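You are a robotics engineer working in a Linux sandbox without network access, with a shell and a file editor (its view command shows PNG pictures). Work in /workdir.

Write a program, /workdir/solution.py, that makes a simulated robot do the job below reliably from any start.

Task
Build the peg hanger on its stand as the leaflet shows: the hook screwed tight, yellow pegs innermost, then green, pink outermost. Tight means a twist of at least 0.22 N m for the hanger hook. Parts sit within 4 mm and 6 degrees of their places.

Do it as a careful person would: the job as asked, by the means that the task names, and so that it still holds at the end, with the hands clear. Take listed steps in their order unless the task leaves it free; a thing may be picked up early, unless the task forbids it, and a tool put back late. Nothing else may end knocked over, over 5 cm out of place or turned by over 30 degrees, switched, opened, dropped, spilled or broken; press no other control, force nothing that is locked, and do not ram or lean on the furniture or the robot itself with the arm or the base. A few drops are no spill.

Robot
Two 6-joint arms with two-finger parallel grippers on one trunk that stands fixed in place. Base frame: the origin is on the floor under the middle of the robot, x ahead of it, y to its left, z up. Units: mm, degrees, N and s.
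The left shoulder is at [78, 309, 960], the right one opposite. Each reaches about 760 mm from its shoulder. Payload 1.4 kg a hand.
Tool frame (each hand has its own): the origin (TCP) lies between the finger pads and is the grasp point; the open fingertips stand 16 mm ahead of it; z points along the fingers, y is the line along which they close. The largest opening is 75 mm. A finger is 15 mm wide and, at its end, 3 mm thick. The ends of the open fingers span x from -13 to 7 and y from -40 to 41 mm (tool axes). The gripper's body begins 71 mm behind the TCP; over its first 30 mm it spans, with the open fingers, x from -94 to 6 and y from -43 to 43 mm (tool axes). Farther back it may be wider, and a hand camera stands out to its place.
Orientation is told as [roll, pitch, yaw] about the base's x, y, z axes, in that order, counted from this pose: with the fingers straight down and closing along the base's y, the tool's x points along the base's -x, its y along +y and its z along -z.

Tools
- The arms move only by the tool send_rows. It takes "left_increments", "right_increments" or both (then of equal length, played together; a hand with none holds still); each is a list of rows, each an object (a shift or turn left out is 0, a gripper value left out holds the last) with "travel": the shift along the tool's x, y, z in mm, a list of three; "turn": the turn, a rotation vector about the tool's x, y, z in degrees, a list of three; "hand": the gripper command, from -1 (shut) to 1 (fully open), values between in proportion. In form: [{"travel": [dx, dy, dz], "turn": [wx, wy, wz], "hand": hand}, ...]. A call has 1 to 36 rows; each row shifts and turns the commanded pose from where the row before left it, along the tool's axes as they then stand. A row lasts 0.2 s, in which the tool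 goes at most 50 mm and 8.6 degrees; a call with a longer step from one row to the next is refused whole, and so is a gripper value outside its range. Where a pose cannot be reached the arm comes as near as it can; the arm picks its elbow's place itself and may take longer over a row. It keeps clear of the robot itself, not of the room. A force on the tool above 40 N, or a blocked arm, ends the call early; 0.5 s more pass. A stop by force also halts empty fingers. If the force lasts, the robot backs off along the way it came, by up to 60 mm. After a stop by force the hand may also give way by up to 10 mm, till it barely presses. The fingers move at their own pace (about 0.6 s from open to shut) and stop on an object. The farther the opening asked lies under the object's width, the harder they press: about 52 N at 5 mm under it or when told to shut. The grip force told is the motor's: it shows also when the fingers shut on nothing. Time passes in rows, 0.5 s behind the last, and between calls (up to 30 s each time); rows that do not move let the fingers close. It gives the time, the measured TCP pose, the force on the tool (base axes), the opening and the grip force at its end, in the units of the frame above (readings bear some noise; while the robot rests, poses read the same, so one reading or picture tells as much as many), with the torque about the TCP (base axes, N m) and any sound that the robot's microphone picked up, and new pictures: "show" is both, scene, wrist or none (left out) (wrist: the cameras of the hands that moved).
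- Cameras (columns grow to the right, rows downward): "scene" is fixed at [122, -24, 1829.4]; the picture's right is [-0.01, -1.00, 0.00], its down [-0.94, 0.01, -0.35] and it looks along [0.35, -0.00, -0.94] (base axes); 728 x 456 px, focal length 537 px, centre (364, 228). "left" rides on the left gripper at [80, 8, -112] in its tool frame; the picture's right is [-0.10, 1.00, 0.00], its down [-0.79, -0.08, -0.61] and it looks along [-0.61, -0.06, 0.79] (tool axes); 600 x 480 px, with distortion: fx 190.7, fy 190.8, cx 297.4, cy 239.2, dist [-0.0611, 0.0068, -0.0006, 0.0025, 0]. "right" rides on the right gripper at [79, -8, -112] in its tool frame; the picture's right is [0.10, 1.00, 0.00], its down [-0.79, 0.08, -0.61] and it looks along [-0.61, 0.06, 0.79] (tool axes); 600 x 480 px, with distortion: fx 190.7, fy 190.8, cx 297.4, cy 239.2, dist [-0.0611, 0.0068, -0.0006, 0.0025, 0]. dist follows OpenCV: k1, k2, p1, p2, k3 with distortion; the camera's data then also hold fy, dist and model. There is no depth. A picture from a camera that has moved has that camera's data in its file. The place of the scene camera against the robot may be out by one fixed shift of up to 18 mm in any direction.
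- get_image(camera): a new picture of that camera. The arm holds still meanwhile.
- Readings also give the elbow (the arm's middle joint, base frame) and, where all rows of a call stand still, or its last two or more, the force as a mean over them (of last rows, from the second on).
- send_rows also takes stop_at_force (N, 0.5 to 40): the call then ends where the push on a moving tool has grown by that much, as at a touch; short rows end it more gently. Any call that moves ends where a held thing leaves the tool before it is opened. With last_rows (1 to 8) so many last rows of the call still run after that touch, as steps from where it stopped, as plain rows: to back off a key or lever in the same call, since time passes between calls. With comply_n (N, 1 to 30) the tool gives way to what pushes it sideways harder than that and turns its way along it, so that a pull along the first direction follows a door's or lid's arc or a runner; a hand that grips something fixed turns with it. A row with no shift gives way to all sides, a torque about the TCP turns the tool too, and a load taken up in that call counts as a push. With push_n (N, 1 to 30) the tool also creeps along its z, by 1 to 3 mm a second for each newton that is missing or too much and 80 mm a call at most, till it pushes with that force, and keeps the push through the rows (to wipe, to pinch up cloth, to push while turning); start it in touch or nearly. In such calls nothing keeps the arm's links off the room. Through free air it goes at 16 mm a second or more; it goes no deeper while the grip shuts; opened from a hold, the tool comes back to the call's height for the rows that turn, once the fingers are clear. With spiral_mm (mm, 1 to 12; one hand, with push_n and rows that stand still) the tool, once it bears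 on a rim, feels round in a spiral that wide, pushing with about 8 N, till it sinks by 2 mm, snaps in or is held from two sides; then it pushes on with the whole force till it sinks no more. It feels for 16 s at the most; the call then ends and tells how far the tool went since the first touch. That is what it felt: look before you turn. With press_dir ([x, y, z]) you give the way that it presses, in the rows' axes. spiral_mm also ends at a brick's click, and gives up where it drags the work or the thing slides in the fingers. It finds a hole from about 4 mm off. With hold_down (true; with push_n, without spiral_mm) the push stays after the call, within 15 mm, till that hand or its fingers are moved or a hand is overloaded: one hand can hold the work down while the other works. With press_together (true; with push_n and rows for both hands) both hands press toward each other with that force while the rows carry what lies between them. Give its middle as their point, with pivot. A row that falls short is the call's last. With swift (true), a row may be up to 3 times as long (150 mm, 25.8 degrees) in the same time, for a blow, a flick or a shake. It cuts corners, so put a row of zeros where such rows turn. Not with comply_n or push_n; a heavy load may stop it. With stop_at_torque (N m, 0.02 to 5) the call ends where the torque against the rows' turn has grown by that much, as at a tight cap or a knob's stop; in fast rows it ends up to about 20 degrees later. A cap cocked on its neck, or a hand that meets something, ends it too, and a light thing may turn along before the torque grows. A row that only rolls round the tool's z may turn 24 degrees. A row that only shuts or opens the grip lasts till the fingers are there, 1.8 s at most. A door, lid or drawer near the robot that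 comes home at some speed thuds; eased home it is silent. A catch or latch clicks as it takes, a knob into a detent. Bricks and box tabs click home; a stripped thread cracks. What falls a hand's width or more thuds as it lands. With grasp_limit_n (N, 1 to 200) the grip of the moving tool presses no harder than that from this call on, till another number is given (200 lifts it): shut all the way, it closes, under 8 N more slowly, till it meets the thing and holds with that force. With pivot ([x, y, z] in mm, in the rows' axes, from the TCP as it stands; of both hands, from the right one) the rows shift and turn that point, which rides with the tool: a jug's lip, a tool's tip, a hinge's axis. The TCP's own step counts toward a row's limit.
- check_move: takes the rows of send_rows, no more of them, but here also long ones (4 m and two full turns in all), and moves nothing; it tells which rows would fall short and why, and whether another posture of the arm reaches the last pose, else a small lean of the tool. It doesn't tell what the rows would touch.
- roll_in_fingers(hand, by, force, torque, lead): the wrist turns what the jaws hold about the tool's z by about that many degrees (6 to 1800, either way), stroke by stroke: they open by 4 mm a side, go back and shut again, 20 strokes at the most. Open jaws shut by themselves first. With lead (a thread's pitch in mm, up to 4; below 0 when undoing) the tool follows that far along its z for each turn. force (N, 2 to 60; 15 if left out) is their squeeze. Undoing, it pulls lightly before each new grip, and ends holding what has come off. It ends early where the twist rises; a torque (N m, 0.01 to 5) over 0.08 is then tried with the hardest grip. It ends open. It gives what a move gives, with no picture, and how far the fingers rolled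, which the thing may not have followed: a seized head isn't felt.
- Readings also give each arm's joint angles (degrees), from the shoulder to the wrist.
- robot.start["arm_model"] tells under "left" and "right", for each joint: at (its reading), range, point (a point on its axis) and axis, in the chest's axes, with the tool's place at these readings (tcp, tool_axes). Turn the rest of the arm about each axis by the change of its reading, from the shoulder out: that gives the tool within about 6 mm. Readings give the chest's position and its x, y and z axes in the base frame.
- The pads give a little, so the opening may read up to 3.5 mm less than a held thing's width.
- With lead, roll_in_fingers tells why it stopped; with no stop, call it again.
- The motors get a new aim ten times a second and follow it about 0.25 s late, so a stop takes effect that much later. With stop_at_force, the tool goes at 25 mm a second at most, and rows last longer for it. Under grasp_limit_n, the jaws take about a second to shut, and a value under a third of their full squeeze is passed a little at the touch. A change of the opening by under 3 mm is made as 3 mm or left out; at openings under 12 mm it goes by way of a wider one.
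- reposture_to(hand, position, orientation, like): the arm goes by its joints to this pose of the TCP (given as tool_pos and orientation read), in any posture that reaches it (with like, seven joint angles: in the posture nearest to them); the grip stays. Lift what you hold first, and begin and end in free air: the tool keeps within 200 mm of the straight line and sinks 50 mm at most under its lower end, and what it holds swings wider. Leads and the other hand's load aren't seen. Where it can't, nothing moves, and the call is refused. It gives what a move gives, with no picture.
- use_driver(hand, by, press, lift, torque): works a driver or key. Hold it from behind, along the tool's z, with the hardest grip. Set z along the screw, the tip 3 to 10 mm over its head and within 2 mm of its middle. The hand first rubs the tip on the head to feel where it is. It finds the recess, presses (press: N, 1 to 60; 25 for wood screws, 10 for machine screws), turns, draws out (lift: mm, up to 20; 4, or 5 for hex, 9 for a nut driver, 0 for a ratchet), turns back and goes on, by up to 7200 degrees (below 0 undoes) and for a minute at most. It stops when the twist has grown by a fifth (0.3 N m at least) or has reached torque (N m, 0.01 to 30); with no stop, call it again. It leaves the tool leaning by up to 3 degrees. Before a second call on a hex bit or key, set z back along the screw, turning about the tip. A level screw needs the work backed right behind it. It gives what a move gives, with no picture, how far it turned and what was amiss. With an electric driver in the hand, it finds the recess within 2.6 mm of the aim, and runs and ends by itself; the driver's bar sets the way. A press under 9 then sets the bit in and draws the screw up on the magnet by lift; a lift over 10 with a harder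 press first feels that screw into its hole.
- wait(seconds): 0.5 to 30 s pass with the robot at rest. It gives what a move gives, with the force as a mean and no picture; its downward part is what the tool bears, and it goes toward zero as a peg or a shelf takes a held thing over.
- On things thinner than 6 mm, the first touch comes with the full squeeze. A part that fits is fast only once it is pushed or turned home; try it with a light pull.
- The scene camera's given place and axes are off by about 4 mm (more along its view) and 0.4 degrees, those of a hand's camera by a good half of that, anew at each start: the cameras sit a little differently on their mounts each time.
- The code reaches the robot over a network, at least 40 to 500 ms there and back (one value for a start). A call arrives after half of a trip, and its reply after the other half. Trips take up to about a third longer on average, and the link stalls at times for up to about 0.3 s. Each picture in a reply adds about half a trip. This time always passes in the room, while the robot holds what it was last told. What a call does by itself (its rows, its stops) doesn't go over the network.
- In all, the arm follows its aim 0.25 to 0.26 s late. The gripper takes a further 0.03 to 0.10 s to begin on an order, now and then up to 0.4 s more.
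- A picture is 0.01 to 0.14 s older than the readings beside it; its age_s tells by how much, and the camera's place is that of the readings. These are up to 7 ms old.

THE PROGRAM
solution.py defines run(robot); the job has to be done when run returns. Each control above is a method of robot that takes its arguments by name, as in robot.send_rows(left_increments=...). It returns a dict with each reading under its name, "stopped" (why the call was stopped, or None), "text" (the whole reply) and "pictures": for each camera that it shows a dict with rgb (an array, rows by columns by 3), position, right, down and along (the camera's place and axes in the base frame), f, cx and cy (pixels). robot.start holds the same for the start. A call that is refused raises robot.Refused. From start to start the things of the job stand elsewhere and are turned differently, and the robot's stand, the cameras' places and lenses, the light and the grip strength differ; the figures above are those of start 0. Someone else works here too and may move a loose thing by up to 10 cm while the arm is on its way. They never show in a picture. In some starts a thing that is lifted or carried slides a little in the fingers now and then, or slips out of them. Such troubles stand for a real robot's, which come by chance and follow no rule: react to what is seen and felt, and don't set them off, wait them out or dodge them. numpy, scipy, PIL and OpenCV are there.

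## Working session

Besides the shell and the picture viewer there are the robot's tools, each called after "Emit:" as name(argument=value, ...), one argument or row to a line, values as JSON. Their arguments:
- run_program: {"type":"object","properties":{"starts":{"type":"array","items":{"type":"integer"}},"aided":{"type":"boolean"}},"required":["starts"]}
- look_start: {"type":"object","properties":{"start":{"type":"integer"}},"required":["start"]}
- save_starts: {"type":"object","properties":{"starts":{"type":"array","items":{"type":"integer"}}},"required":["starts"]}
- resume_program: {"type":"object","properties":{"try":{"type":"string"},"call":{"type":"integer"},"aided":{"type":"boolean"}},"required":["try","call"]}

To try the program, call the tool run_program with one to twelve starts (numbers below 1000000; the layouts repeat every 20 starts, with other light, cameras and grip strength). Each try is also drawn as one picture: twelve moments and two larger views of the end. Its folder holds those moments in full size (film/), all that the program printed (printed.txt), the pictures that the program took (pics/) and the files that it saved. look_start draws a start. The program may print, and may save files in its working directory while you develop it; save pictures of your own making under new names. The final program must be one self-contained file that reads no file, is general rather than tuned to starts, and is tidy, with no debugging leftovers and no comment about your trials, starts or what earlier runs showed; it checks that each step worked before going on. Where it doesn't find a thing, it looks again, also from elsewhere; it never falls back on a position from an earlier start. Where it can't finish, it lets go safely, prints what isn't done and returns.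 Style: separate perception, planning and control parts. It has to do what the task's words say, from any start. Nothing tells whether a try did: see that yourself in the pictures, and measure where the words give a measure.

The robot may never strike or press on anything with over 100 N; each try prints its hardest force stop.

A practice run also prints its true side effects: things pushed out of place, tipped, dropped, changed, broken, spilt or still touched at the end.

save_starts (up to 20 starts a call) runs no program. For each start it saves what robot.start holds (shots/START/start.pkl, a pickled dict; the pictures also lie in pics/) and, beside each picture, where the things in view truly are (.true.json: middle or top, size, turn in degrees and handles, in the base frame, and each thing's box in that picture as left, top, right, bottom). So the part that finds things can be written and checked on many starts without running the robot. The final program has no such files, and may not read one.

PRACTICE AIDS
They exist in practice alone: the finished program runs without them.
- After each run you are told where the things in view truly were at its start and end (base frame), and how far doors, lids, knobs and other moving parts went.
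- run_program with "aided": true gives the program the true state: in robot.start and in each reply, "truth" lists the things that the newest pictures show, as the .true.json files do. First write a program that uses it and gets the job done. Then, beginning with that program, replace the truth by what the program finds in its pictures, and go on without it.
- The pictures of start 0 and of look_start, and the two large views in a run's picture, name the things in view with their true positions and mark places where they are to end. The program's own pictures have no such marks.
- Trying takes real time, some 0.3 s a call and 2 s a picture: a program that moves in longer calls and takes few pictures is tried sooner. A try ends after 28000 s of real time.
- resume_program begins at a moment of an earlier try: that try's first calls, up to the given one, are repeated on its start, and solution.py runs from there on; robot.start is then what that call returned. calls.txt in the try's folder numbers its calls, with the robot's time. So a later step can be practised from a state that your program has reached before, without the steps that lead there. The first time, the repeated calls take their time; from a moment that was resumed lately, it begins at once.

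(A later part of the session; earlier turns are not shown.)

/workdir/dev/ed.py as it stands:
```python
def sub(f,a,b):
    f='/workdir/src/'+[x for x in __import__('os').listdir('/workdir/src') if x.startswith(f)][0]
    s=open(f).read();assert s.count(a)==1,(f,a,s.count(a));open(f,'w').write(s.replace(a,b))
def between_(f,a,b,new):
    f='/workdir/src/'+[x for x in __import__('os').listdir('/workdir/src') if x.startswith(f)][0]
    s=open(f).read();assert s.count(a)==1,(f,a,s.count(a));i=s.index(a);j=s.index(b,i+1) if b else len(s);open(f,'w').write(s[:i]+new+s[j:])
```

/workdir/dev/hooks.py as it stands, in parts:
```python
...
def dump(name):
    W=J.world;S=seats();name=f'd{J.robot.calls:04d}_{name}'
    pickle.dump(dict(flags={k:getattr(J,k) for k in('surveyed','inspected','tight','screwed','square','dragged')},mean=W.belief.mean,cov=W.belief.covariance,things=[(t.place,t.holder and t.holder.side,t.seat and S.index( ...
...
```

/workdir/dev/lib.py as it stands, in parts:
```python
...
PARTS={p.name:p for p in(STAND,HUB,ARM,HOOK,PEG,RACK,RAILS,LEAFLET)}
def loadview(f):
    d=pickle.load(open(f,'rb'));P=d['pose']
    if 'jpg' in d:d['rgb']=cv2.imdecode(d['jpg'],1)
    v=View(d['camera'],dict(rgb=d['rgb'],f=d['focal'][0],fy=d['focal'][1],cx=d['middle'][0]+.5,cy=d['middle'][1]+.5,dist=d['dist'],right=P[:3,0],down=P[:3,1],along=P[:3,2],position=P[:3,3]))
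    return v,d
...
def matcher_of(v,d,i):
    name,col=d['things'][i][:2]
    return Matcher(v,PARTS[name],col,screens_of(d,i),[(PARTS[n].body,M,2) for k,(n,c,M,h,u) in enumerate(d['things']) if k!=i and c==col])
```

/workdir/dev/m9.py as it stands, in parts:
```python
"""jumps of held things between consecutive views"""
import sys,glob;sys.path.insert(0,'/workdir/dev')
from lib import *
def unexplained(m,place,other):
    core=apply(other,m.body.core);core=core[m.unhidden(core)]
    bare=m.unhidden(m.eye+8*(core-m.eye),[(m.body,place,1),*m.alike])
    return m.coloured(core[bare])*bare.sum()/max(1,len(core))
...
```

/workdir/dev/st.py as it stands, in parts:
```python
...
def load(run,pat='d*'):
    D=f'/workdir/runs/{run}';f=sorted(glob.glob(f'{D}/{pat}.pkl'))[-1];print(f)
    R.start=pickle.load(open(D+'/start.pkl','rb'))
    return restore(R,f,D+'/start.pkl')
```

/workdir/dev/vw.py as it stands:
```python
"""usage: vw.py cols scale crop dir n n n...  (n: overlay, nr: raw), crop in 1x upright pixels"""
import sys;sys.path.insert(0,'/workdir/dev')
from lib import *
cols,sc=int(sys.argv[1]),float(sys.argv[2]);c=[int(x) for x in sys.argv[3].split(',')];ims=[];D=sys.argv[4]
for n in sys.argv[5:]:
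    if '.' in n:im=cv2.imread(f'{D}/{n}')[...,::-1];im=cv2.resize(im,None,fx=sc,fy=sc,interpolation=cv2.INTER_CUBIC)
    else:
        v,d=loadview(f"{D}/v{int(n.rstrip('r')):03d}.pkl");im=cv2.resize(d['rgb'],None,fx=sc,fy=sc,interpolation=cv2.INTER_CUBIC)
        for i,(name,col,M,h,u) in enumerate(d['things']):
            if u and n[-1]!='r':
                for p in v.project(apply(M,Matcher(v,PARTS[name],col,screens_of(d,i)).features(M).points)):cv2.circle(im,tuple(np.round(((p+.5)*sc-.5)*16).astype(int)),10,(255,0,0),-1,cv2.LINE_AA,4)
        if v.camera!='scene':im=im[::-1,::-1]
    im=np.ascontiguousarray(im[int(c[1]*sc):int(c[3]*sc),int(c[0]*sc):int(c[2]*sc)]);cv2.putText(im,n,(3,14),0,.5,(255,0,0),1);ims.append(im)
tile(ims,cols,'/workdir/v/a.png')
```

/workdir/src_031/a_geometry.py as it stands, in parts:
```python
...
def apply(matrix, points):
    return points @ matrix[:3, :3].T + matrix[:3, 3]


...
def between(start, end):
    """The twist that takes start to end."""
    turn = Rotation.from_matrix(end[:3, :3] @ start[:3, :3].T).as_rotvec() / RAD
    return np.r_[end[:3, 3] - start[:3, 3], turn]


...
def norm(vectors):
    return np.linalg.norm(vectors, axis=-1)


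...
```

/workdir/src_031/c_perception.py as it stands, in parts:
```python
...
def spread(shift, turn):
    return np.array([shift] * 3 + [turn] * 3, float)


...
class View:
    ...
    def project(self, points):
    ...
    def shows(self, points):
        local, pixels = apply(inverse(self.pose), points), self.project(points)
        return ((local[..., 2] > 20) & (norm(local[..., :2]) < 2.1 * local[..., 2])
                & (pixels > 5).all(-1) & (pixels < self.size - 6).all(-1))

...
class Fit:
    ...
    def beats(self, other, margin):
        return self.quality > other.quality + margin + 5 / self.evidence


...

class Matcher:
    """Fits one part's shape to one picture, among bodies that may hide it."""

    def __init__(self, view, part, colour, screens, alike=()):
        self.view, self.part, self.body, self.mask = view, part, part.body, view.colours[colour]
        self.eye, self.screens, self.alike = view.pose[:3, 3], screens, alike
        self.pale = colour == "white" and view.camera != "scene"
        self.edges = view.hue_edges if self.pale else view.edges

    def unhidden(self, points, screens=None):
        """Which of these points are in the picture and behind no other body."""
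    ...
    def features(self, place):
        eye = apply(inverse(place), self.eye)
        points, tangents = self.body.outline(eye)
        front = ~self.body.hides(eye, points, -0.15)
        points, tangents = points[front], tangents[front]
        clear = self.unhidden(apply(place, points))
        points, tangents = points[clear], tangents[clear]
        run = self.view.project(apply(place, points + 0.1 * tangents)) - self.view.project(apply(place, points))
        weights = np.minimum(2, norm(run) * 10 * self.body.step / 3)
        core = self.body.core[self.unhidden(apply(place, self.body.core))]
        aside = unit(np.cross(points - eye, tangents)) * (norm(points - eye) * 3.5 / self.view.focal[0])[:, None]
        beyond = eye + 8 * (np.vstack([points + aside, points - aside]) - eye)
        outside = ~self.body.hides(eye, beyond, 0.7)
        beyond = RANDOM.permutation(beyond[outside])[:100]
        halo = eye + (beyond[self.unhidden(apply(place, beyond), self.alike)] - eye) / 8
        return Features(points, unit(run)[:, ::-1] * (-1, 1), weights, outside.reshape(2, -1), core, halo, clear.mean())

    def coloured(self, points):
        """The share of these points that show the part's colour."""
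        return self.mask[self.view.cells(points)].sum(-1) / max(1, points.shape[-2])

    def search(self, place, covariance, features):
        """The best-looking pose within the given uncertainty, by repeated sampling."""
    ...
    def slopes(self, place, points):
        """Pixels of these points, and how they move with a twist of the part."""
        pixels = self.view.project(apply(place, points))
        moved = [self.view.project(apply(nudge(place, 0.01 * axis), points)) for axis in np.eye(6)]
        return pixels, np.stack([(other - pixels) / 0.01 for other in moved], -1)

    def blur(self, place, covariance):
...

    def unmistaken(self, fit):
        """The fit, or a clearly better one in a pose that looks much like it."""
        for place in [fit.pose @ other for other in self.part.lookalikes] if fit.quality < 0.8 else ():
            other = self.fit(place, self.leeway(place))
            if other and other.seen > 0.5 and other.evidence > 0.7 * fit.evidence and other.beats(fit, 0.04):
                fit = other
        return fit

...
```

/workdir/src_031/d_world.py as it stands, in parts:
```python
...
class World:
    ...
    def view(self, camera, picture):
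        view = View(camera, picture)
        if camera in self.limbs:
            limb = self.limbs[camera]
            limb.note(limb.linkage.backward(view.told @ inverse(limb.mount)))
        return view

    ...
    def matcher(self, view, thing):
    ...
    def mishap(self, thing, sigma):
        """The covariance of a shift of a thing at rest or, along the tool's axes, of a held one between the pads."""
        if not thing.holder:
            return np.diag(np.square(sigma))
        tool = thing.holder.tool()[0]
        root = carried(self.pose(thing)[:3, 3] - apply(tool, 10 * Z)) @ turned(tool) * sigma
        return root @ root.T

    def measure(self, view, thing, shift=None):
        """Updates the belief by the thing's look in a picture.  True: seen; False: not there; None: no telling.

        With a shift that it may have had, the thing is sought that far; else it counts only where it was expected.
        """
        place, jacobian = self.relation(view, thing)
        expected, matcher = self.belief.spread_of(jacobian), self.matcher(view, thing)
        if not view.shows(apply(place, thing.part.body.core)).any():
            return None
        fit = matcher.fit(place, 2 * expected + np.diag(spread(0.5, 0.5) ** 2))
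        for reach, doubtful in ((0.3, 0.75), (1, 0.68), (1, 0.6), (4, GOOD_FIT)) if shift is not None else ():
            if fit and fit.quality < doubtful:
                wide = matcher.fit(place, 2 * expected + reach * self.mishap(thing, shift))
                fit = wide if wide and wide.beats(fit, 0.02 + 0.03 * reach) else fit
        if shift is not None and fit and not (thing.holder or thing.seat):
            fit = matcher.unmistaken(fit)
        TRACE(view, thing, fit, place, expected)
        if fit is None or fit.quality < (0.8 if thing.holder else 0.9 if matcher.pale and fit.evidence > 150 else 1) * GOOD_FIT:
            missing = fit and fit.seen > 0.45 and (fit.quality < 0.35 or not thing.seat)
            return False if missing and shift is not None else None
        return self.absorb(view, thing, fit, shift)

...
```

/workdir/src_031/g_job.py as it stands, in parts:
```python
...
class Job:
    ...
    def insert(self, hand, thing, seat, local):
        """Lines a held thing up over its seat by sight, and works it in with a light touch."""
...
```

View /workdir/v/a.png

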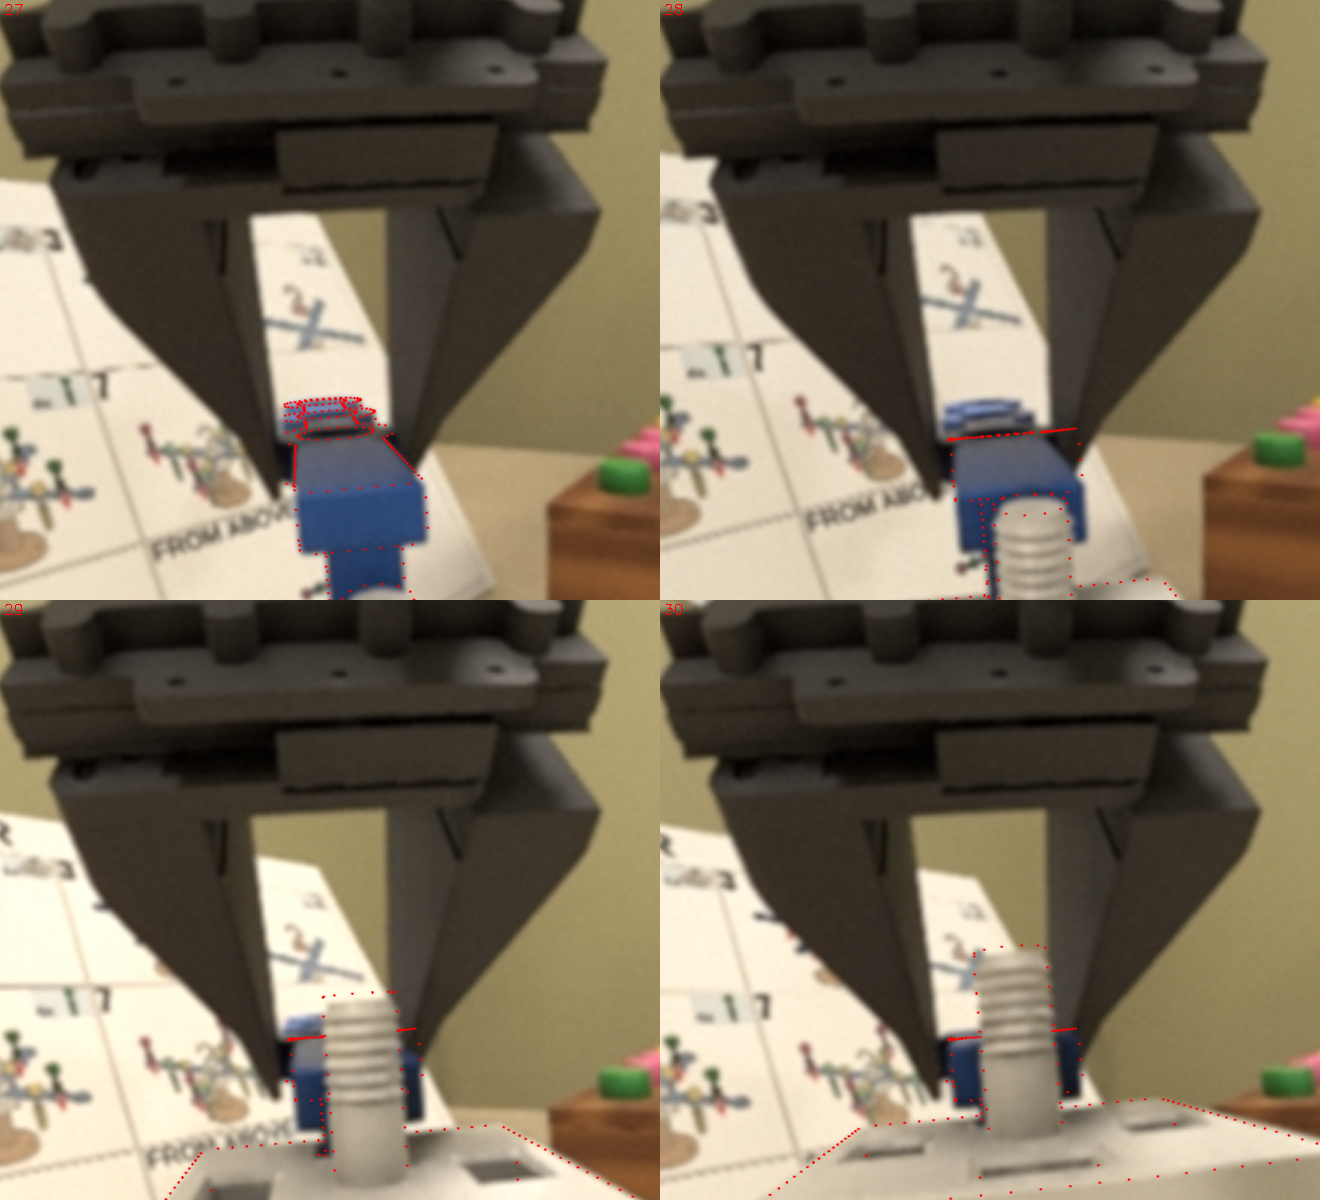

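```bash
cd /workdir && cat > dev/m10.py <<'EOF'
"""quality and evidence at believed poses on a sample of views"""
import sys,glob;sys.path.insert(0,'/workdir/dev')
from lib import *
files=sorted(glob.glob('/workdir/runs/032_start*/v*.pkl'))[::17]+sorted(glob.glob('/workdir/runs/032_start*/v00[12].pkl'))[::2]
out={}
for f in files:
    v,d=loadview(f)
    for i,(n,c,M,h,u) in enumerate(d['things']):
        if u and n!='rails' and v.shows(apply(M,PARTS[n].body.core)).any():
            a=matcher_of(v,d,i).fit(M,np.diag(spread(.7,.7)**2))
            if a:out[f,i]=(n+('H' if h else '')+('S' if v.camera=='scene' else ''),a.quality,a.evidence,norm(between(M,a.pose)[:3]))
pickle.dump(out,open(sys.argv[1],'wb'))
EOF
python3 dev/m10.py /tmp/q_old.pkl
python3 - <<'EOF'
import sys;sys.path.insert(0,'/workdir/dev')
from ed import *
sub('c_','''        run = self.view.project(apply(place, points + 0.1 * tangents)) - self.view.project(apply(place, points))
        weights = np.minimum(2, norm(run) * 10 * self.body.step / 3)
''','''        pixels = self.view.project(apply(place, points))
        run = self.view.project(apply(place, points + 0.1 * tangents)) - pixels
        weights = uncrowded(pixels, np.minimum(2, norm(run) * 10 * self.body.step / 3))
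''')
sub('c_','''class Matcher:
''','''def uncrowded(pixels, weights):
    """Less weight for edges that fall on the same spot of the picture, as those of a flat part seen from the side do."""
    cells = np.unique(pixels // 3 @ (1, 1000), return_inverse=True)[1]
    return weights / np.maximum(1, np.bincount(cells, weights)[cells] / 2.5)


class Matcher:
''')
EOF
python3 dev/m10.py /tmp/q_new.pkl & python3 dev/m9.py '03[02]'; wait; python3 dev/m9.py '029'
python3 - <<'EOF'
import pickle,numpy as np
np.set_printoptions(precision=2,suppress=True)
a,b=(pickle.load(open(f'/tmp/q_{k}.pkl','rb')) for k in('old','new'))
print(len(a),len(b))
for n in sorted({x[0] for x in a.values()}):
    K=[k for k in a if k in b and a[k][0]==n];A,B=(np.array([t[k][1:] for k in K]) for t in(a,b))
    print(n,len(K),'q',np.percentile(A[:,0],(5,25,50)),np.percentile(B[:,0],(5,25,50)),'ev ratio',np.percentile(B[:,1]/A[:,1],(5,50)),'move',np.percentile(A[:,2],(50,90)),np.percentile(B[:,2],(50,90)))
EOF
```

```text
tart103 052 arm [  1.1   0.6 -12.1   6.9   6.7   0.5] old 0.80/104 new 0.84/69 new leaves 0.32 old leaves 0.00
tart104 055 arm [ -1.4   1.4 -13.7 -10.    0.7   0.3] old 0.75/105 new 0.85/68 new leaves 0.30 old leaves 0.00
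tart104 130 arm [  0.7   0.5 -12.1  -6.7   6.5  -0. ] old 0.76/102 new 0.90/68 new leaves 0.38 old leaves 0.00
start63 030 arm [ 0.4 -0.2 -6.8  3.9  3.6  0. ] old 0.67/119 new 0.88/87 new leaves 0.00 old leaves 0.00
start80 028 arm [ 1.2 -1.4 -4.8  6.8  6.2 -0.3] old 0.60/136 new 0.58/101 new leaves 0.12 old leaves 0.00
1291 1291
arm 432 q [0.63 0.78 0.85] [0.63 0.78 0.85] ev ratio [0.96 1.  ] move [0.29 0.86] [0.3  0.84]
armH 24 q [0.67 0.79 0.86] [0.67 0.78 0.85] ev ratio [0.59 0.99] move [0.18 0.34] [0.19 0.31]
armS 41 q [0.83 0.86 0.88] [0.83 0.86 0.88] ev ratio [0.98 1.  ] move [0.46 1.29] [0.46 1.29]
hook 42 q [0.63 0.71 0.73] [0.63 0.71 0.73] ev ratio [0.95 0.99] move [0.26 0.89] [0.25 0.88]
hookH 3 q [0.68 0.73 0.79] [0.68 0.73 0.79] ev ratio [0.98 1.  ] move [0.3 0.3] [0.31 0.34]
hookS 12 q [0.76 0.78 0.81] [0.76 0.78 0.82] ev ratio [0.97 0.99] move [0.13 0.21] [0.13 0.21]
hub 123 q [0.67 0.78 0.84] [0.67 0.77 0.84] ev ratio [0.98 1.  ] move [0.32 0.68] [0.31 0.68]
hubH 5 q [0.82 0.83 0.84] [0.82 0.83 0.84] ev ratio [0.98 1.  ] move [0.09 0.66] [0.09 0.67]
hubS 12 q [0.68 0.75 0.79] [0.68 0.75 0.79] ev ratio [1. 1.] move [0.11 0.21] [0.11 0.21]
leaflet 6 q [0.93 0.96 0.97] [0.92 0.96 0.98] ev ratio [0.97 0.99] move [0.68 0.95] [0.68 0.95]
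leafletS 13 q [0.88 1.   1.  ] [0.88 1.   1.  ] ev ratio [0.96 0.98] move [2.13 3.56] [2.11 3.56]
peg 153 q [0.48 0.66 0.74] [0.49 0.66 0.74] ev ratio [0.92 1.  ] move [0.37 0.86] [0.35 0.86]
pegH 53 q [0.63 0.72 0.74] [0.63 0.73 0.75] ev ratio [0.94 0.98] move [0.27 0.61] [0.27 0.55]
pegS 156 q [0.8  0.87 0.92] [0.8  0.87 0.92] ev ratio [0.98 1.  ] move [0.19 0.37] [0.19 0.37]
rack 38 q [0.73 0.8  0.86] [0.73 0.81 0.85] ev ratio [0.77 0.93] move [0.44 0.76] [0.44 0.76]
rackS 13 q [0.85 0.91 0.92] [0.85 0.9  0.92] ev ratio [0.95 0.99] move [0.56 1.89] [0.56 2.01]
stand 151 q [0.75 0.84 0.88] [0.75 0.84 0.88] ev ratio [0.98 1.  ] move [0.39 0.97] [0.39 0.95]
standS 13 q [0.83 0.94 0.95] [0.83 0.94 0.95] ev ratio [0.99 1.  ] move [0.23 0.58] [0.23 0.58]
```

```bash
cd /workdir && python3 - <<'EOF'
import sys;sys.path.insert(0,'/workdir/dev')
from ed import *
sub('c_','''    def unmistaken(self, fit):
''','''    def unexplained(self, place, other):
        """The share of the part's points that, in the other pose, show its colour where this pose leaves the picture bare."""
        core = apply(other, self.body.core)
        core = core[self.unhidden(core)]
        bare = self.unhidden(self.eye + 8 * (core - self.eye), [(self.body, place, 1), *self.alike])
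        return self.coloured(core[bare]) * bare.sum() / max(1, len(core))

    def better(self, fit, rival, margin):
        """The fit, unless a rival clearly agrees better with the edges and the colour."""
        if rival is None or not rival.beats(fit, margin):
            return fit
        lost = self.unexplained(rival.pose, fit.pose) - self.unexplained(fit.pose, rival.pose)
        return rival if rival.beats(fit, margin + lost) else fit

    def unmistaken(self, fit):
''')
sub('d_','''                wide = matcher.fit(place, 2 * expected + reach * self.mishap(thing, shift))
                fit = wide if wide and wide.beats(fit, 0.02 + 0.03 * reach) else fit
''','''                fit = matcher.better(fit, matcher.fit(place, 2 * expected + reach * self.mishap(thing, shift)), 0.02 + 0.03 * reach)
''')
EOF
sed -n '/hang_the_yellow_pegs_3/,/hang_the_yellow_pegs_4/p' runs/032_start104/log.txt | cut -c1-200 | head -50; grep -B12 -A8 "no way to bring" runs/029_start80/log.txt | cut -c1-200;  grep -B12 -A3 "pink peg was missed" runs/029_start80/log.txt | cut -c1-200
```

```text
[2163] DUMP d0825_hang_the_yellow_pegs_3 call 825 real 1343 cpu 146
[2163] PLAN yellow peg right -2.01 22.20 [ 503.04 -366.76  843.23] [483.75  51.84 873.94] True [ 0.64  0.15 -0.76]
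[2170]   miss right [-1.75  1.76  2.66 -0.2   0.09 -0.64] [-4.04  1.07 -2.15] [-17.7   30.79  91.2   39.91  58.34 -51.34]
   see #298 | stand - | rack 0.72/0.9/467 1.3 X1 | peg 0.72/0.2/35 0.7 X1 | peg 0.87/0.2/30 0.3 X0 | peg 0.71/0.2/37 0.8 X3
[2170] pick [  8.48  10.86 -35.25  -0.17  -0.06  -0.58] [ 0.04 -0.01 -0.01  0.    0.    0.  ]
[2174]   miss right [-1.53  0.    1.74 -0.28 -0.02 -0.47] [-4.52  1.57 -1.39] [-16.28  34.73  93.02  33.34  58.86 -49.81]
   see #299 | stand - | rack 0.71/0.9/493 1.6 X1 | peg 0.47/0.2/40 1.2 X4 | peg - | peg 0.69/0.3/58 2.2 X16
[2174] pick [-1.01  0.78 -3.14 -0.29 -0.1  -0.49] [ 0.06 -0.07 -0.03  0.    0.    0.  ]
[2178]   miss right [-3.37  1.06 -2.28 -0.08  0.76 -0.59] [-4.68  1.47 -0.83] [-16.28  35.2   93.49  32.4   58.86 -49.83]
[2181]   miss right [-3.27  2.16 -2.38 -0.01  0.81 -0.53] [-5.26  1.65 -1.36] [-16.28  35.2   93.49  32.4   58.86 -49.83]
[2184]   miss right [-2.27  1.96 -2.28 -0.01  0.81 -0.63] [-5.64  2.09 -1.86] [-16.28  35.2   93.49  32.4   58.86 -49.83]
   see #300 | stand - | rack 0.70/0.9/489 0.8 X0 | peg 0.49/0.3/42 1.8 X5 | peg - | peg 0.76/0.3/57 1.9 X10
[2184] pick [-1.71  2.05 -2.29  0.02  0.66 -0.71] [ 0.06 -0.11 -0.05  0.    0.    0.  ]
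[2188]   miss right [-3.65  1.12 -2.26 -0.14  0.97 -0.53] [-5.87  2.43 -2.29] [-16.29  35.2   93.48  32.42  58.86 -49.84]
[2191]   miss right [-4.15  1.02 -2.06 -0.14  0.97 -0.43] [-6.05  2.56 -2.69] [-16.29  35.2   93.48  32.42  58.86 -49.84]
[2194]   miss right [-3.25  1.62 -2.06 -0.01  1.07 -0.61] [-6.18  2.66 -3.  ] [-16.29  35.2   93.48  32.42  58.86 -49.84]
   see #301 | stand - | rack 0.73/0.9/492 1.4 X1 | peg 0.57/0.2/41 1.8 X4 | peg - | peg 0.58/0.3/59 1.3 X7
[2194] pick [-2.72  1.91 -2.08  0.04  1.03 -0.57] [ 0.02 -0.19 -0.05  0.    0.    0.  ]
[2198]   miss right [-2.34  1.18 -2.24 -0.19  1.18 -0.57] [-6.27  2.88 -3.3 ] [-16.3   35.19  93.49  32.42  58.85 -49.84]
[2201]   miss right [-2.84  0.88 -2.34 -0.13  0.97 -0.53] [-6.34  2.99 -3.62] [-16.3   35.19  93.49  32.42  58.85 -49.84]
[2204]   miss right [-3.04  0.28 -2.04 -0.19  0.92 -0.39] [-6.39  3.03 -3.94] [-16.3   35.19  93.49  32.42  58.85 -49.84]
   see #302 | stand - | rack 0.71/0.9/494 1.8 X1 | peg 0.46/0.3/42 1.4 X3 | peg - | peg 0.62/0.3/58 1.7 X11
[2204] pick [-2.39  1.23 -2.19 -0.15  0.86 -0.29] [ 0.06 -0.22 -0.05  0.    0.    0.  ]
[2206] shut 22.20 22.20
[2209]   miss right [-0.1   0.71  4.82 -0.34  0.01 -0.51] [-6.42  2.95 -4.17] [-16.33  34.04  92.17  34.49  57.99 -50.27]
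[2209] draw 0 [-0.03  0.53  4.93]
[2217] draw 0 [ 0.84 -0.49  2.54] [3.5, -1.5, -0.4]
   see #303 | stand 0.84/0.6/52 0.6 X1 | peg 0.66/0.9/157 2.7 X16
[2221] grip [ 1.23  0.45  2.29 -0.6   1.6   7.34]
[2221] PLAN yellow peg right -2.49 23.10 [ 503.83 -367.48  936.18] [483.85  51.78 873.91] True [ 0.51  0.36 -0.78]
[2230]   miss right [ 0.96  4.9  -1.49 -0.07 -0.05 -0.5 ] [-0.01  0.01  0.  ] [39.08 40.8  56.86 47.41 91.1  -1.29]
   see #304 | stand 0.80/0.3/70 1.4 X11 | arm 0.92/0.9/256 2.1 X10 | arm 0.82/0.7/183 2.1 X18 | arm 0.90/0.3/147 1.5 X6 | arm 0.75/0.6/88 1.2 X2 | hub 0.75/0.4/61 0.4 X0 | peg 0.73/0.9/154 2.2 X11
[2234]   miss right [-0.58  1.45  0.49  0.02  0.11 -0.7 ] [ 0.49  2.56 -0.78] [37.98 41.19 57.87 46.54 88.49 -2.2 ]
   see #305 | stand 0.86/0.4/75 0.8 X10 | arm 0.95/0.9/259 0.1 X4 | arm 0.83/0.7/197 1.1 X11 | arm 0.86/0.3/158 1.5 X4 | arm 0.72/0.6/88 0.9 X2 | hub 0.78/0.4/63 0.3 X0 | peg 0.77/0.9/155 1.4 X4
[2234] hover [-0.05 -1.02 86.56] [-0.35 -0.35 -0.12]
   see #306 | stand 0.87/0.4/92 0.9 X12 | arm 0.95/0.8/239 3.3 X6 | arm 0.80/0.7/201 0.6 X5 | arm 0.85/0.4/184 1.5 X4 | arm 0.70/0.6/77 0.7 X1 | hub 0.69/0.4/63 0.3 X1 | peg 0.76/0.9/144 0.3 X2
[2238] sink 0 [-1.56 -4.45 70.13] [-0.19 -0.13  1.76] [ 1.4   1.65  0.01  0.15  0.17 -1.61]
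   see #307 | stand 0.87/0.6/150 1.2 X9 | arm 0.92/0.8/250 0.8 X4 | arm 0.79/0.7/211 0.6 X3 | arm 0.88/0.4/241 0.7 X2 | arm 0.73/0.5/65 0.7 X3 | hub 0.88/0.4/62 0.8 X2 | peg 0.73/0.7/124 0.8 X2
[2242] sink 0 [ 0.48 -2.37 32.88] [-0.23 -0.34  1.66] [ 1.15  1.12  0.17  0.39  0.38 -0.92]
   see #308 | stand 0.86/0.7/188 1.2 X7 | arm 0.81/0.8/239 1.0 X4 | arm 0.83/0.7/215 0.7 X3 | arm 0.87/0.5/284 0.6 X2 | arm 0.62/0.5/53 0.4 X3 | hub 0.65/0.4/63 0.8 X3 | peg 0.77/0.8/124 0.7 X3
[2247] sink 0 [1.17 0.07 4.15] [ 0.55 -1.1   1.46] [ 1.42  1.14  0.19  0.11  0.72 -0.72]
   see #309 | stand 0.87/0.7/184 0.7 X12 | arm 0.80/0.8/228 0.7 X3 | arm 0.82/0.7/213 0.6 X2 | arm 0.86/0.5/290 0.5 X1 | arm 0.52/0.4/50 0.4 X2 | hub 0.71/0.4/63 1.1 X3 | peg 0.79/0.8/127 0.6 X2
[2249] sink 0 [ 0.72 -1.36  0.97] [ 0.27 -0.89  0.82] [ 1.26  0.84  0.12 -0.08  0.9  -0.28]
[2249] tie [-0.49 -1.74  0.96]
[2249] askew 0.19
   see #310 | stand 0.82/0.6/146 0.9 X7 | arm 0.88/0.7/211 1.7 X3 | peg 0.72/0.8/119 1.6 X1 | arm 0.77/0.7/198 1.4 X2 | arm 0.83/0.5/261 1.0 X2 | arm 0.74/0.5/55 0.4 X1 | hub 0.81/0.4/57 0.5 X1
[2257] PLACED yellow peg [ 1.38 -0.94  2.15  1.28  1.53  0.96]
[2257] JUDGE yellow peg [-0.05 -0.87  0.27] 0.81 True
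[2257] DUMP d0862_hang_the_yellow_pegs_4 call 862 real 1386 cpu 152
   see #276 | stand 0.96/0.6/64 0.4 X0 | leaflet 0.97/0.6/155 0.8 X2 | rack 0.92/1.0/343 0.6 X0 | hub 0.75/0.3/22 0.4 X1 | hook 0.74/1.0/99 0.3 X1 | arm 0.86/0.6/120 0.4 X2 | arm - | arm 0.74/0.4/54 0
[2259]   miss right [-1.02  0.7   1.35 -0.04  0.09 -0.13] [-0.9   0.4   0.41] [ -9.83  17.55  96.45  48.64  65.01 -54.1 ]
   see #277 | stand 0.81/0.5/41 1.0 X0 | leaflet 0.91/0.5/105 0.3 X1 | rack 0.89/0.9/456 0.7 X1 | hub - | hook - | arm 0.86/0.2/19 0.2 X1 | arm 0.53/0.3/17 0.7 X1 | arm 0.79/0.5/55 0.3 X1 | arm - | pe
[2265]   miss right [-2.53  1.62  0.91 -0.02  0.31 -0.02] [-0.68  0.26  0.41] [ 32.62   4.77 122.32  12.71 101.56  16.11]
   see #278 | stand 0.98/0.5/62 0.9 X1 | leaflet 0.92/0.5/117 1.4 X7 | rack 0.93/0.7/387 0.7 X1 | hub 0.71/0.3/22 0.1 X0 | hook 0.77/0.5/63 0.2 X1 | arm 0.88/0.5/98 0.2 X2 | arm - | arm 0.89/0.5/68 0.
[2273]   miss right [-3.31  1.24  3.38 -0.03  0.22 -0.2 ] [-1.06  0.69  0.83] [-55.   5.  95.  80.  90.   0.]
[2279]   miss left [-2.41 -0.66  1.99  0.29 -0.21 -0.24] [-0.02 -0.02  0.15] [  9.99 -11.48 124.2   32.71  94.34  11.57]
   see #279 | stand 0.91/0.6/64 0.6 X1 | leaflet 0.94/0.7/177 1.3 X6 | hub 0.39/0.3/23 0.1 X1 | hook 0.55/1.0/110 0.5 X1 | arm 0.26/0.4/53 0.3 X2 | arm 0.76/0.4/56 0.9 X9 | arm - | arm 0.76/0.5/116 0.
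[2285]   miss left [-0.7   0.84  2.74  0.3  -0.23  0.13] [-0.55 -0.15  0.51] [-11.06  17.88  96.56  49.47  62.51 -53.99]
   see #280 | stand 0.85/0.5/39 0.9 X1 | leaflet 0.89/0.4/85 0.5 X1 | hub - | hook - | arm 0.67/0.2/25 0.4 X2 | arm 0.68/0.6/60 0.8 X3 | arm 0.35/0.3/19 0.8 X2 | arm 0.64/0.2/22 0.5 X1 | peg - | peg 0
[2292]   miss left [-2.18 -0.17  0.83  0.1  -0.1  -0.07] [-0.36 -0.23  1.19] [ 31.15   5.13 122.6   13.32  98.83  15.99]
   see #281 | stand 0.93/0.5/65 0.8 X2 | leaflet 0.91/0.5/104 0.6 X5 | rack 0.67/0.8/234 1.2 X1 | hub 0.66/0.3/22 0.4 X1 | hook 0.45/0.5/55 0.6 X2 | arm 0.72/0.5/74 0.6 X4 | arm 0.69/0.5/70 0.6 X4 | a
[2292] SETBACK no way to bring the pink peg to its place
[2292] DUMP d0819_hang_the_pink_pegs_7 call 819 real 1396 cpu 175
[2292] PLAN pink peg left -3.53 22.20 [627.14 103.72 877.81] [635.93 103.67 875.73] True [ 0.71  0.   -0.7 ]
[2299]   miss left [-3.17 -0.98 -0.99  0.29  0.14 -0.03] [-0.2  -0.17  1.25] [ 11.7   41.3   72.58  21.94  62.46 -27.1 ]
   see #282 | stand 0.91/0.7/174 1.1 X0 | arm 0.69/0.6/137 1.6 X1 | peg 0.48/0.8/142 8.3 X14 | arm 0.66/0.4/82 0.8 X3 | arm 0.65/0.4/55 0.7 X1 | arm 0.88/0.3/134 1.9 X17 | hub 0.82/0.4/55 0.6 X3
[2299] pick [  9.67 -12.87 -39.33   0.3    0.14   0.03] [ 0.8   0.11 -1.15  0.    0.    0.  ]
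[2304]   miss left [ 0.6  -0.76  5.14  0.11 -0.57 -0.09] [-1.56 -0.56  0.49] [ 12.74  46.61  70.95  17.89  63.18 -26.27]
   see #283 | stand 0.87/0.8/188 0.5 X0 | arm 0.75/0.6/155 0.9 X2 | peg 0.36/0.9/152 8.3 X6 | arm 0.53/0.2/31 4.0 X11 | arm - | arm 0.79/0.3/114 1.8 X8 | hub 0.86/0.4/67 0.9 X1
[2304] pick [ 2.19 -1.56  0.25  0.07 -0.52 -0.14] [ 1.99 -0.88 -1.05  0.    0.    0.  ]
[2299]   miss left [-3.17 -0.98 -0.99  0.29  0.14 -0.03] [-0.2  -0.17  1.25] [ 11.7   41.3   72.58  21.94  62.46 -27.1 ]
   see #282 | stand 0.91/0.7/174 1.1 X0 | arm 0.69/0.6/137 1.6 X1 | peg 0.48/0.8/142 8.3 X14 | arm 0.66/0.4/82 0.8 X3 | arm 0.65/0.4/55 0.7 X1 | arm 0.88/0.3/134 1.9 X17 | hub 0.82/0.4/55 0.6 X3
[2299] pick [  9.67 -12.87 -39.33   0.3    0.14   0.03] [ 0.8   0.11 -1.15  0.    0.    0.  ]
[2304]   miss left [ 0.6  -0.76  5.14  0.11 -0.57 -0.09] [-1.56 -0.56  0.49] [ 12.74  46.61  70.95  17.89  63.18 -26.27]
   see #283 | stand 0.87/0.8/188 0.5 X0 | arm 0.75/0.6/155 0.9 X2 | peg 0.36/0.9/152 8.3 X6 | arm 0.53/0.2/31 4.0 X11 | arm - | arm 0.79/0.3/114 1.8 X8 | hub 0.86/0.4/67 0.9 X1
[2304] pick [ 2.19 -1.56  0.25  0.07 -0.52 -0.14] [ 1.99 -0.88 -1.05  0.    0.    0.  ]
[2308]   miss left [ 0.89 -1.38  2.82  0.06 -0.51 -0.18] [-1.19 -0.8   2.41] [ 12.8   47.25  70.95  17.24  63.21 -26.23]
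[2311]   miss left [-0.41 -0.08  1.02  0.1  -0.4  -0.06] [-0.83 -1.18  3.12] [ 12.8   47.25  70.95  17.24  63.21 -26.23]
   see #284 | stand 0.88/0.7/189 1.0 X2 | arm 0.75/0.6/156 0.6 X0 | peg 0.43/0.9/162 7.3 X11 | arm 0.47/0.2/30 2.8 X6 | arm - | arm 0.79/0.2/108 1.4 X6 | hub 0.86/0.5/69 1.0 X1
[2311] pick [ 0.05 -1.09  1.09  0.02 -0.4  -0.15] [ 2.29 -1.14 -1.06  0.    0.    0.  ]
[2313] shut 0.00 22.20
   see peg 0.35/0.7/124 5.7 X25 | peg 0.46/0.7/129 5.1 X13 | peg 0.49/0.8/153 6.5 X15 | peg 0.60/0.7/131 6.2 X22 | peg 0.44/0.8/134 7.5 X22 | peg 0.43/0.7/134 5.8 X15 | peg 0.49/0.8/153 6.2 X13 | peg 
[2313] SETBACK the pink peg was missed by the fingers
[2313] DUMP d0827_hang_the_pink_pegs_8 call 827 real 1410 cpu 178
[2318] FIND ['pink peg']
[2327]   miss left [-0.52  0.02  2.91  0.39 -0.15 -0.1 ] [-0.28 -0.14  0.7 ] [-55.   5.  95.  80.  90.   0.]
```

```bash
cd /workdir && python3 dev/vw.py 2 3 190,110,410,310 runs/032_start104 298 299 301 302; cat > dev/m11.py <<'EOF'
"""picks that needed all five looks, with their last miss"""
import glob,re,sys
for f in sorted(glob.glob(f'/workdir/runs/{sys.argv[1]}_start*/log.txt')):
    L=open(f).read()
    for blk in L.split('DUMP')[1:]:
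        p=re.findall(r'\[(\d+)\] pick \[([^]]*)\]',blk)
        if len(p)>=5:print(f[14:-8],p[-1][0],re.search(r'PLAN (\w+ \w+ \w+).*(\[[^]]*\])\n',blk).groups(),p[-1][1][:22],re.findall(r'grip \[([^]]*)\]',blk))
EOF
python3 dev/m11.py '03[02]'
```

```text
030_start103 700 ('blue arm right', '[ 0.29  0.29 -0.91]') -0.78  1.49  1.05  0.0 [' 1.28 -0.96 -0.85 -0.5  -0.43 -0.06']
030_start103 1609 ('yellow peg right', '[ 0.46  0.02 -0.89]')  0.85  1.09 -2.49  0.1 ['-0.91  0.5   2.01  0.58 -1.91  1.3 ']
030_start103 1917 ('green peg left', '[ 0.67 -0.66 -0.34]')  1.28  0.34  0.02 -0.0 ['-2.11  0.96 -0.57 -0.31 -0.85  0.81']
030_start103 2053 ('green peg right', '[ 0.44 -0.01 -0.9 ]') -2.3  -0.36 -2.29 -0.2 [' 0.49  0.91  2.42  0.17 -3.49  0.03']
030_start103 2487 ('pink peg right', '[ 0.48 -0.12 -0.87]') -0.14  0.64 -2.08  0.3 ['-1.22 -0.2   1.81 -0.39  0.34 -0.78']
030_start84 363 ('blue arm right', '[ 0.5   0.49 -0.72]')  2.06  1.71  1.04  0.1 ['-1.07  0.66 -1.06 -0.33 -1.34  0.39']
030_start84 1466 ('yellow peg right', '[ 0.45  0.46 -0.76]')  0.5   0.05  1.21 -0.0 ['-1.23  0.48 -0.99 -0.99  1.88 -0.4 ']
030_start85 1458 ('green peg left', '[ 0.24 -0.88 -0.42]') -0.4   0.76  1.42 -0.2 ['-0.29 -0.2  -1.63 -0.68 -0.77  1.29']
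030_start87 666 ('white hook left', '[ 0.83  0.22 -0.51]') -0.26  0.89  0.47  0.2 ['-0.82 -0.81 -0.36  0.64 -0.38 -3.1 ']
030_start88 1552 ('green peg left', '[ 0.67 -0.66 -0.34]') -0.81 -1.56  2.16 -0.2 ['-0.33  0.37 -1.72  0.12  0.41  0.84']
030_start88 1867 ('pink peg left', '[ 0.48 -0.76 -0.43]')  0.65 -0.21  2.11 -0.1 ['-0.03  0.91 -1.74  0.59 -0.49 -0.78']
030_start89 1216 ('yellow peg left', '[ 0.52 -0.63 -0.57]')  2.8  -0.46  2.21 -0.4 [' 0.03 -0.19 -0.96 -0.14 -0.54  1.35']
030_start89 1536 ('green peg left', '[ 0.62 -0.71 -0.34]')  0.7  -0.68  2.03 -0.4 ['-2.01  1.01 -2.5  -0.46 -0.79  0.88']
030_start94 1925 ('pink peg left', '[ 0.46 -0.79 -0.4 ]')  0.49 -2.26  1.19 -0.5 ['-0.27  2.52 -0.75  2.12  0.34 -1.98']
032_start104 2113 ('yellow peg right', '[ 0.5   0.5  -0.71]') -1.98  0.27 -1.9   0.0 ['1.89 0.47 2.48 0.64 0.86 0.32']
032_start104 2204 ('yellow peg right', '[ 0.64  0.15 -0.76]') -2.39  1.23 -2.19 -0.1 [' 1.23  0.45  2.29 -0.6   1.6   7.34']
032_start104 2299 ('yellow peg right', '[ 0.16  0.55 -0.82]') -3.74  1.12 -2.78 -0.4 [' 3.54  1.91  2.54 -0.18 -0.78  1.58']
032_start104 2501 ('green peg right', '[ 0.54  0.55 -0.64]') -2.23  0.9  -1.47  0.5 [' 1.39 -0.08  1.75 -0.76 -0.55 -0.08']
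032_start104 2598 ('green peg right', '[ 0.44  0.47 -0.77]') -0.52  1.4  -1.82 -0.5 ['-0.97 -0.69  1.74 -1.18  1.27 -0.94']
032_start104 2693 ('green peg right', '[ 0.29  0.49 -0.82]') -1.69  1.49 -2.57  0.1 [' 1.73  0.13  2.24 -1.69 -0.89 -1.65']
032_start104 2897 ('pink peg right', '[ 0.58  0.59 -0.56]') -1.16  1.63 -1.41 -0.5 ['-0.34  0.58  1.34  0.22 -0.03 -0.4 ']
032_start104 2990 ('pink peg right', '[ 0.61  0.19 -0.77]') -4.08  0.32 -1.11 -0.4 [' 0.66  1.88  1.18 -1.55  1.76 -0.54']
032_start104 3101 ('pink peg right', '[ 0.16  0.55 -0.82]') -2.19  0.87 -1.15 -0.1 ['-0.83  0.64  1.37 -1.77  1.4  -0.29']
032_start107 405 ('blue arm right', '[ 0.45  0.45 -0.77]')  1.4   0.09  0.58 -0.1 ['-0.08  0.63 -0.4  -0.77  0.04  0.45']
032_start107 624 ('white hook left', '[ 0.83  0.22 -0.51]')  1.2   0.91 -0.4   0.1 ['-0.18 -1.7   0.57  0.06 -0.05 -0.84']
032_start107 1985 ('pink peg right', '[ 0.67  0.38 -0.64]')  0.98 -1.56  1.42 -0.4 ['-0.74  0.48 -1.19 -0.9   2.77 -0.5 ']
032_start108 109 ('white hub left', '[ 0.39 -0.42 -0.82]') -0.93 -0.06 -2.52  0.1 [' 0.46 -0.06  0.23 -0.36 -0.05 -0.05']
032_start109 183 ('blue arm left', '[-0.02 -0.03 -1.  ]') -0.17 -0.19  1.35  0.2 ['-0.18 -0.7  -1.44 -0.34 -0.15  0.35']
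032_start109 1778 ('green peg left', '[ 0.66 -0.67 -0.34]')  2.17  2.01  2.69 -0.2 ['-0.37  0.81 -0.74 -0.71 -0.63  0.14']
032_start110 1822 ('pink peg left', '[ 0.46 -0.78 -0.43]') -0.58 -0.93 -0.67  0.0 ['-0.01 -0.12  1.09  0.52  0.74 -1.84']
032_start110 1986 ('pink peg right', '[ 0.57  0.58 -0.58]') -0.54 -0.65 -0.42  0.0 ['0.23 0.24 0.96 0.13 2.24 1.12']
032_start111 105 ('white hub left', '[ 0.34 -0.36 -0.87]')  0.31 -0.25  1.47 -0.0 ['-0.31  0.12 -1.23  0.29 -0.44  0.33']
032_start111 1328 ('yellow peg left', '[ 0.55 -0.61 -0.57]')  1.41  0.7   0.54 -0.2 ['-0.64  0.32 -0.59 -0.21  0.06  3.4 ']
032_start112 394 ('blue arm right', '[ 0.51  0.23 -0.83]') -0.62  1.02  0.96  0.0 [' 1.07  0.06 -1.03 -0.19 -0.18 -0.23']
032_start114 1249 ('yellow peg left', '[ 0.58 -0.66 -0.48]')  3.27  0.67  1.69 -0.1 ['-0.57  1.12 -2.26  0.25  0.28 -0.5 ']
032_start114 1419 ('yellow peg right', '[ 0.49  0.5  -0.72]')  0.99 -0.52 -0.25 -0.1 ['-1.04  1.22  0.03 -1.42  1.44 -1.28']
032_start116 653 ('white hook left', '[ 0.7   0.   -0.72]')  1.14  0.22  1.52  0.0 [' 0.04 -1.14 -1.74 -0.71  0.09  0.29']
032_start116 2110 ('pink peg left', '[ 0.42 -0.81 -0.41]') -0.01  1.25  0.79 -0.2 [' 1.05 -0.28 -0.54  0.43  0.16 -1.23']
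```

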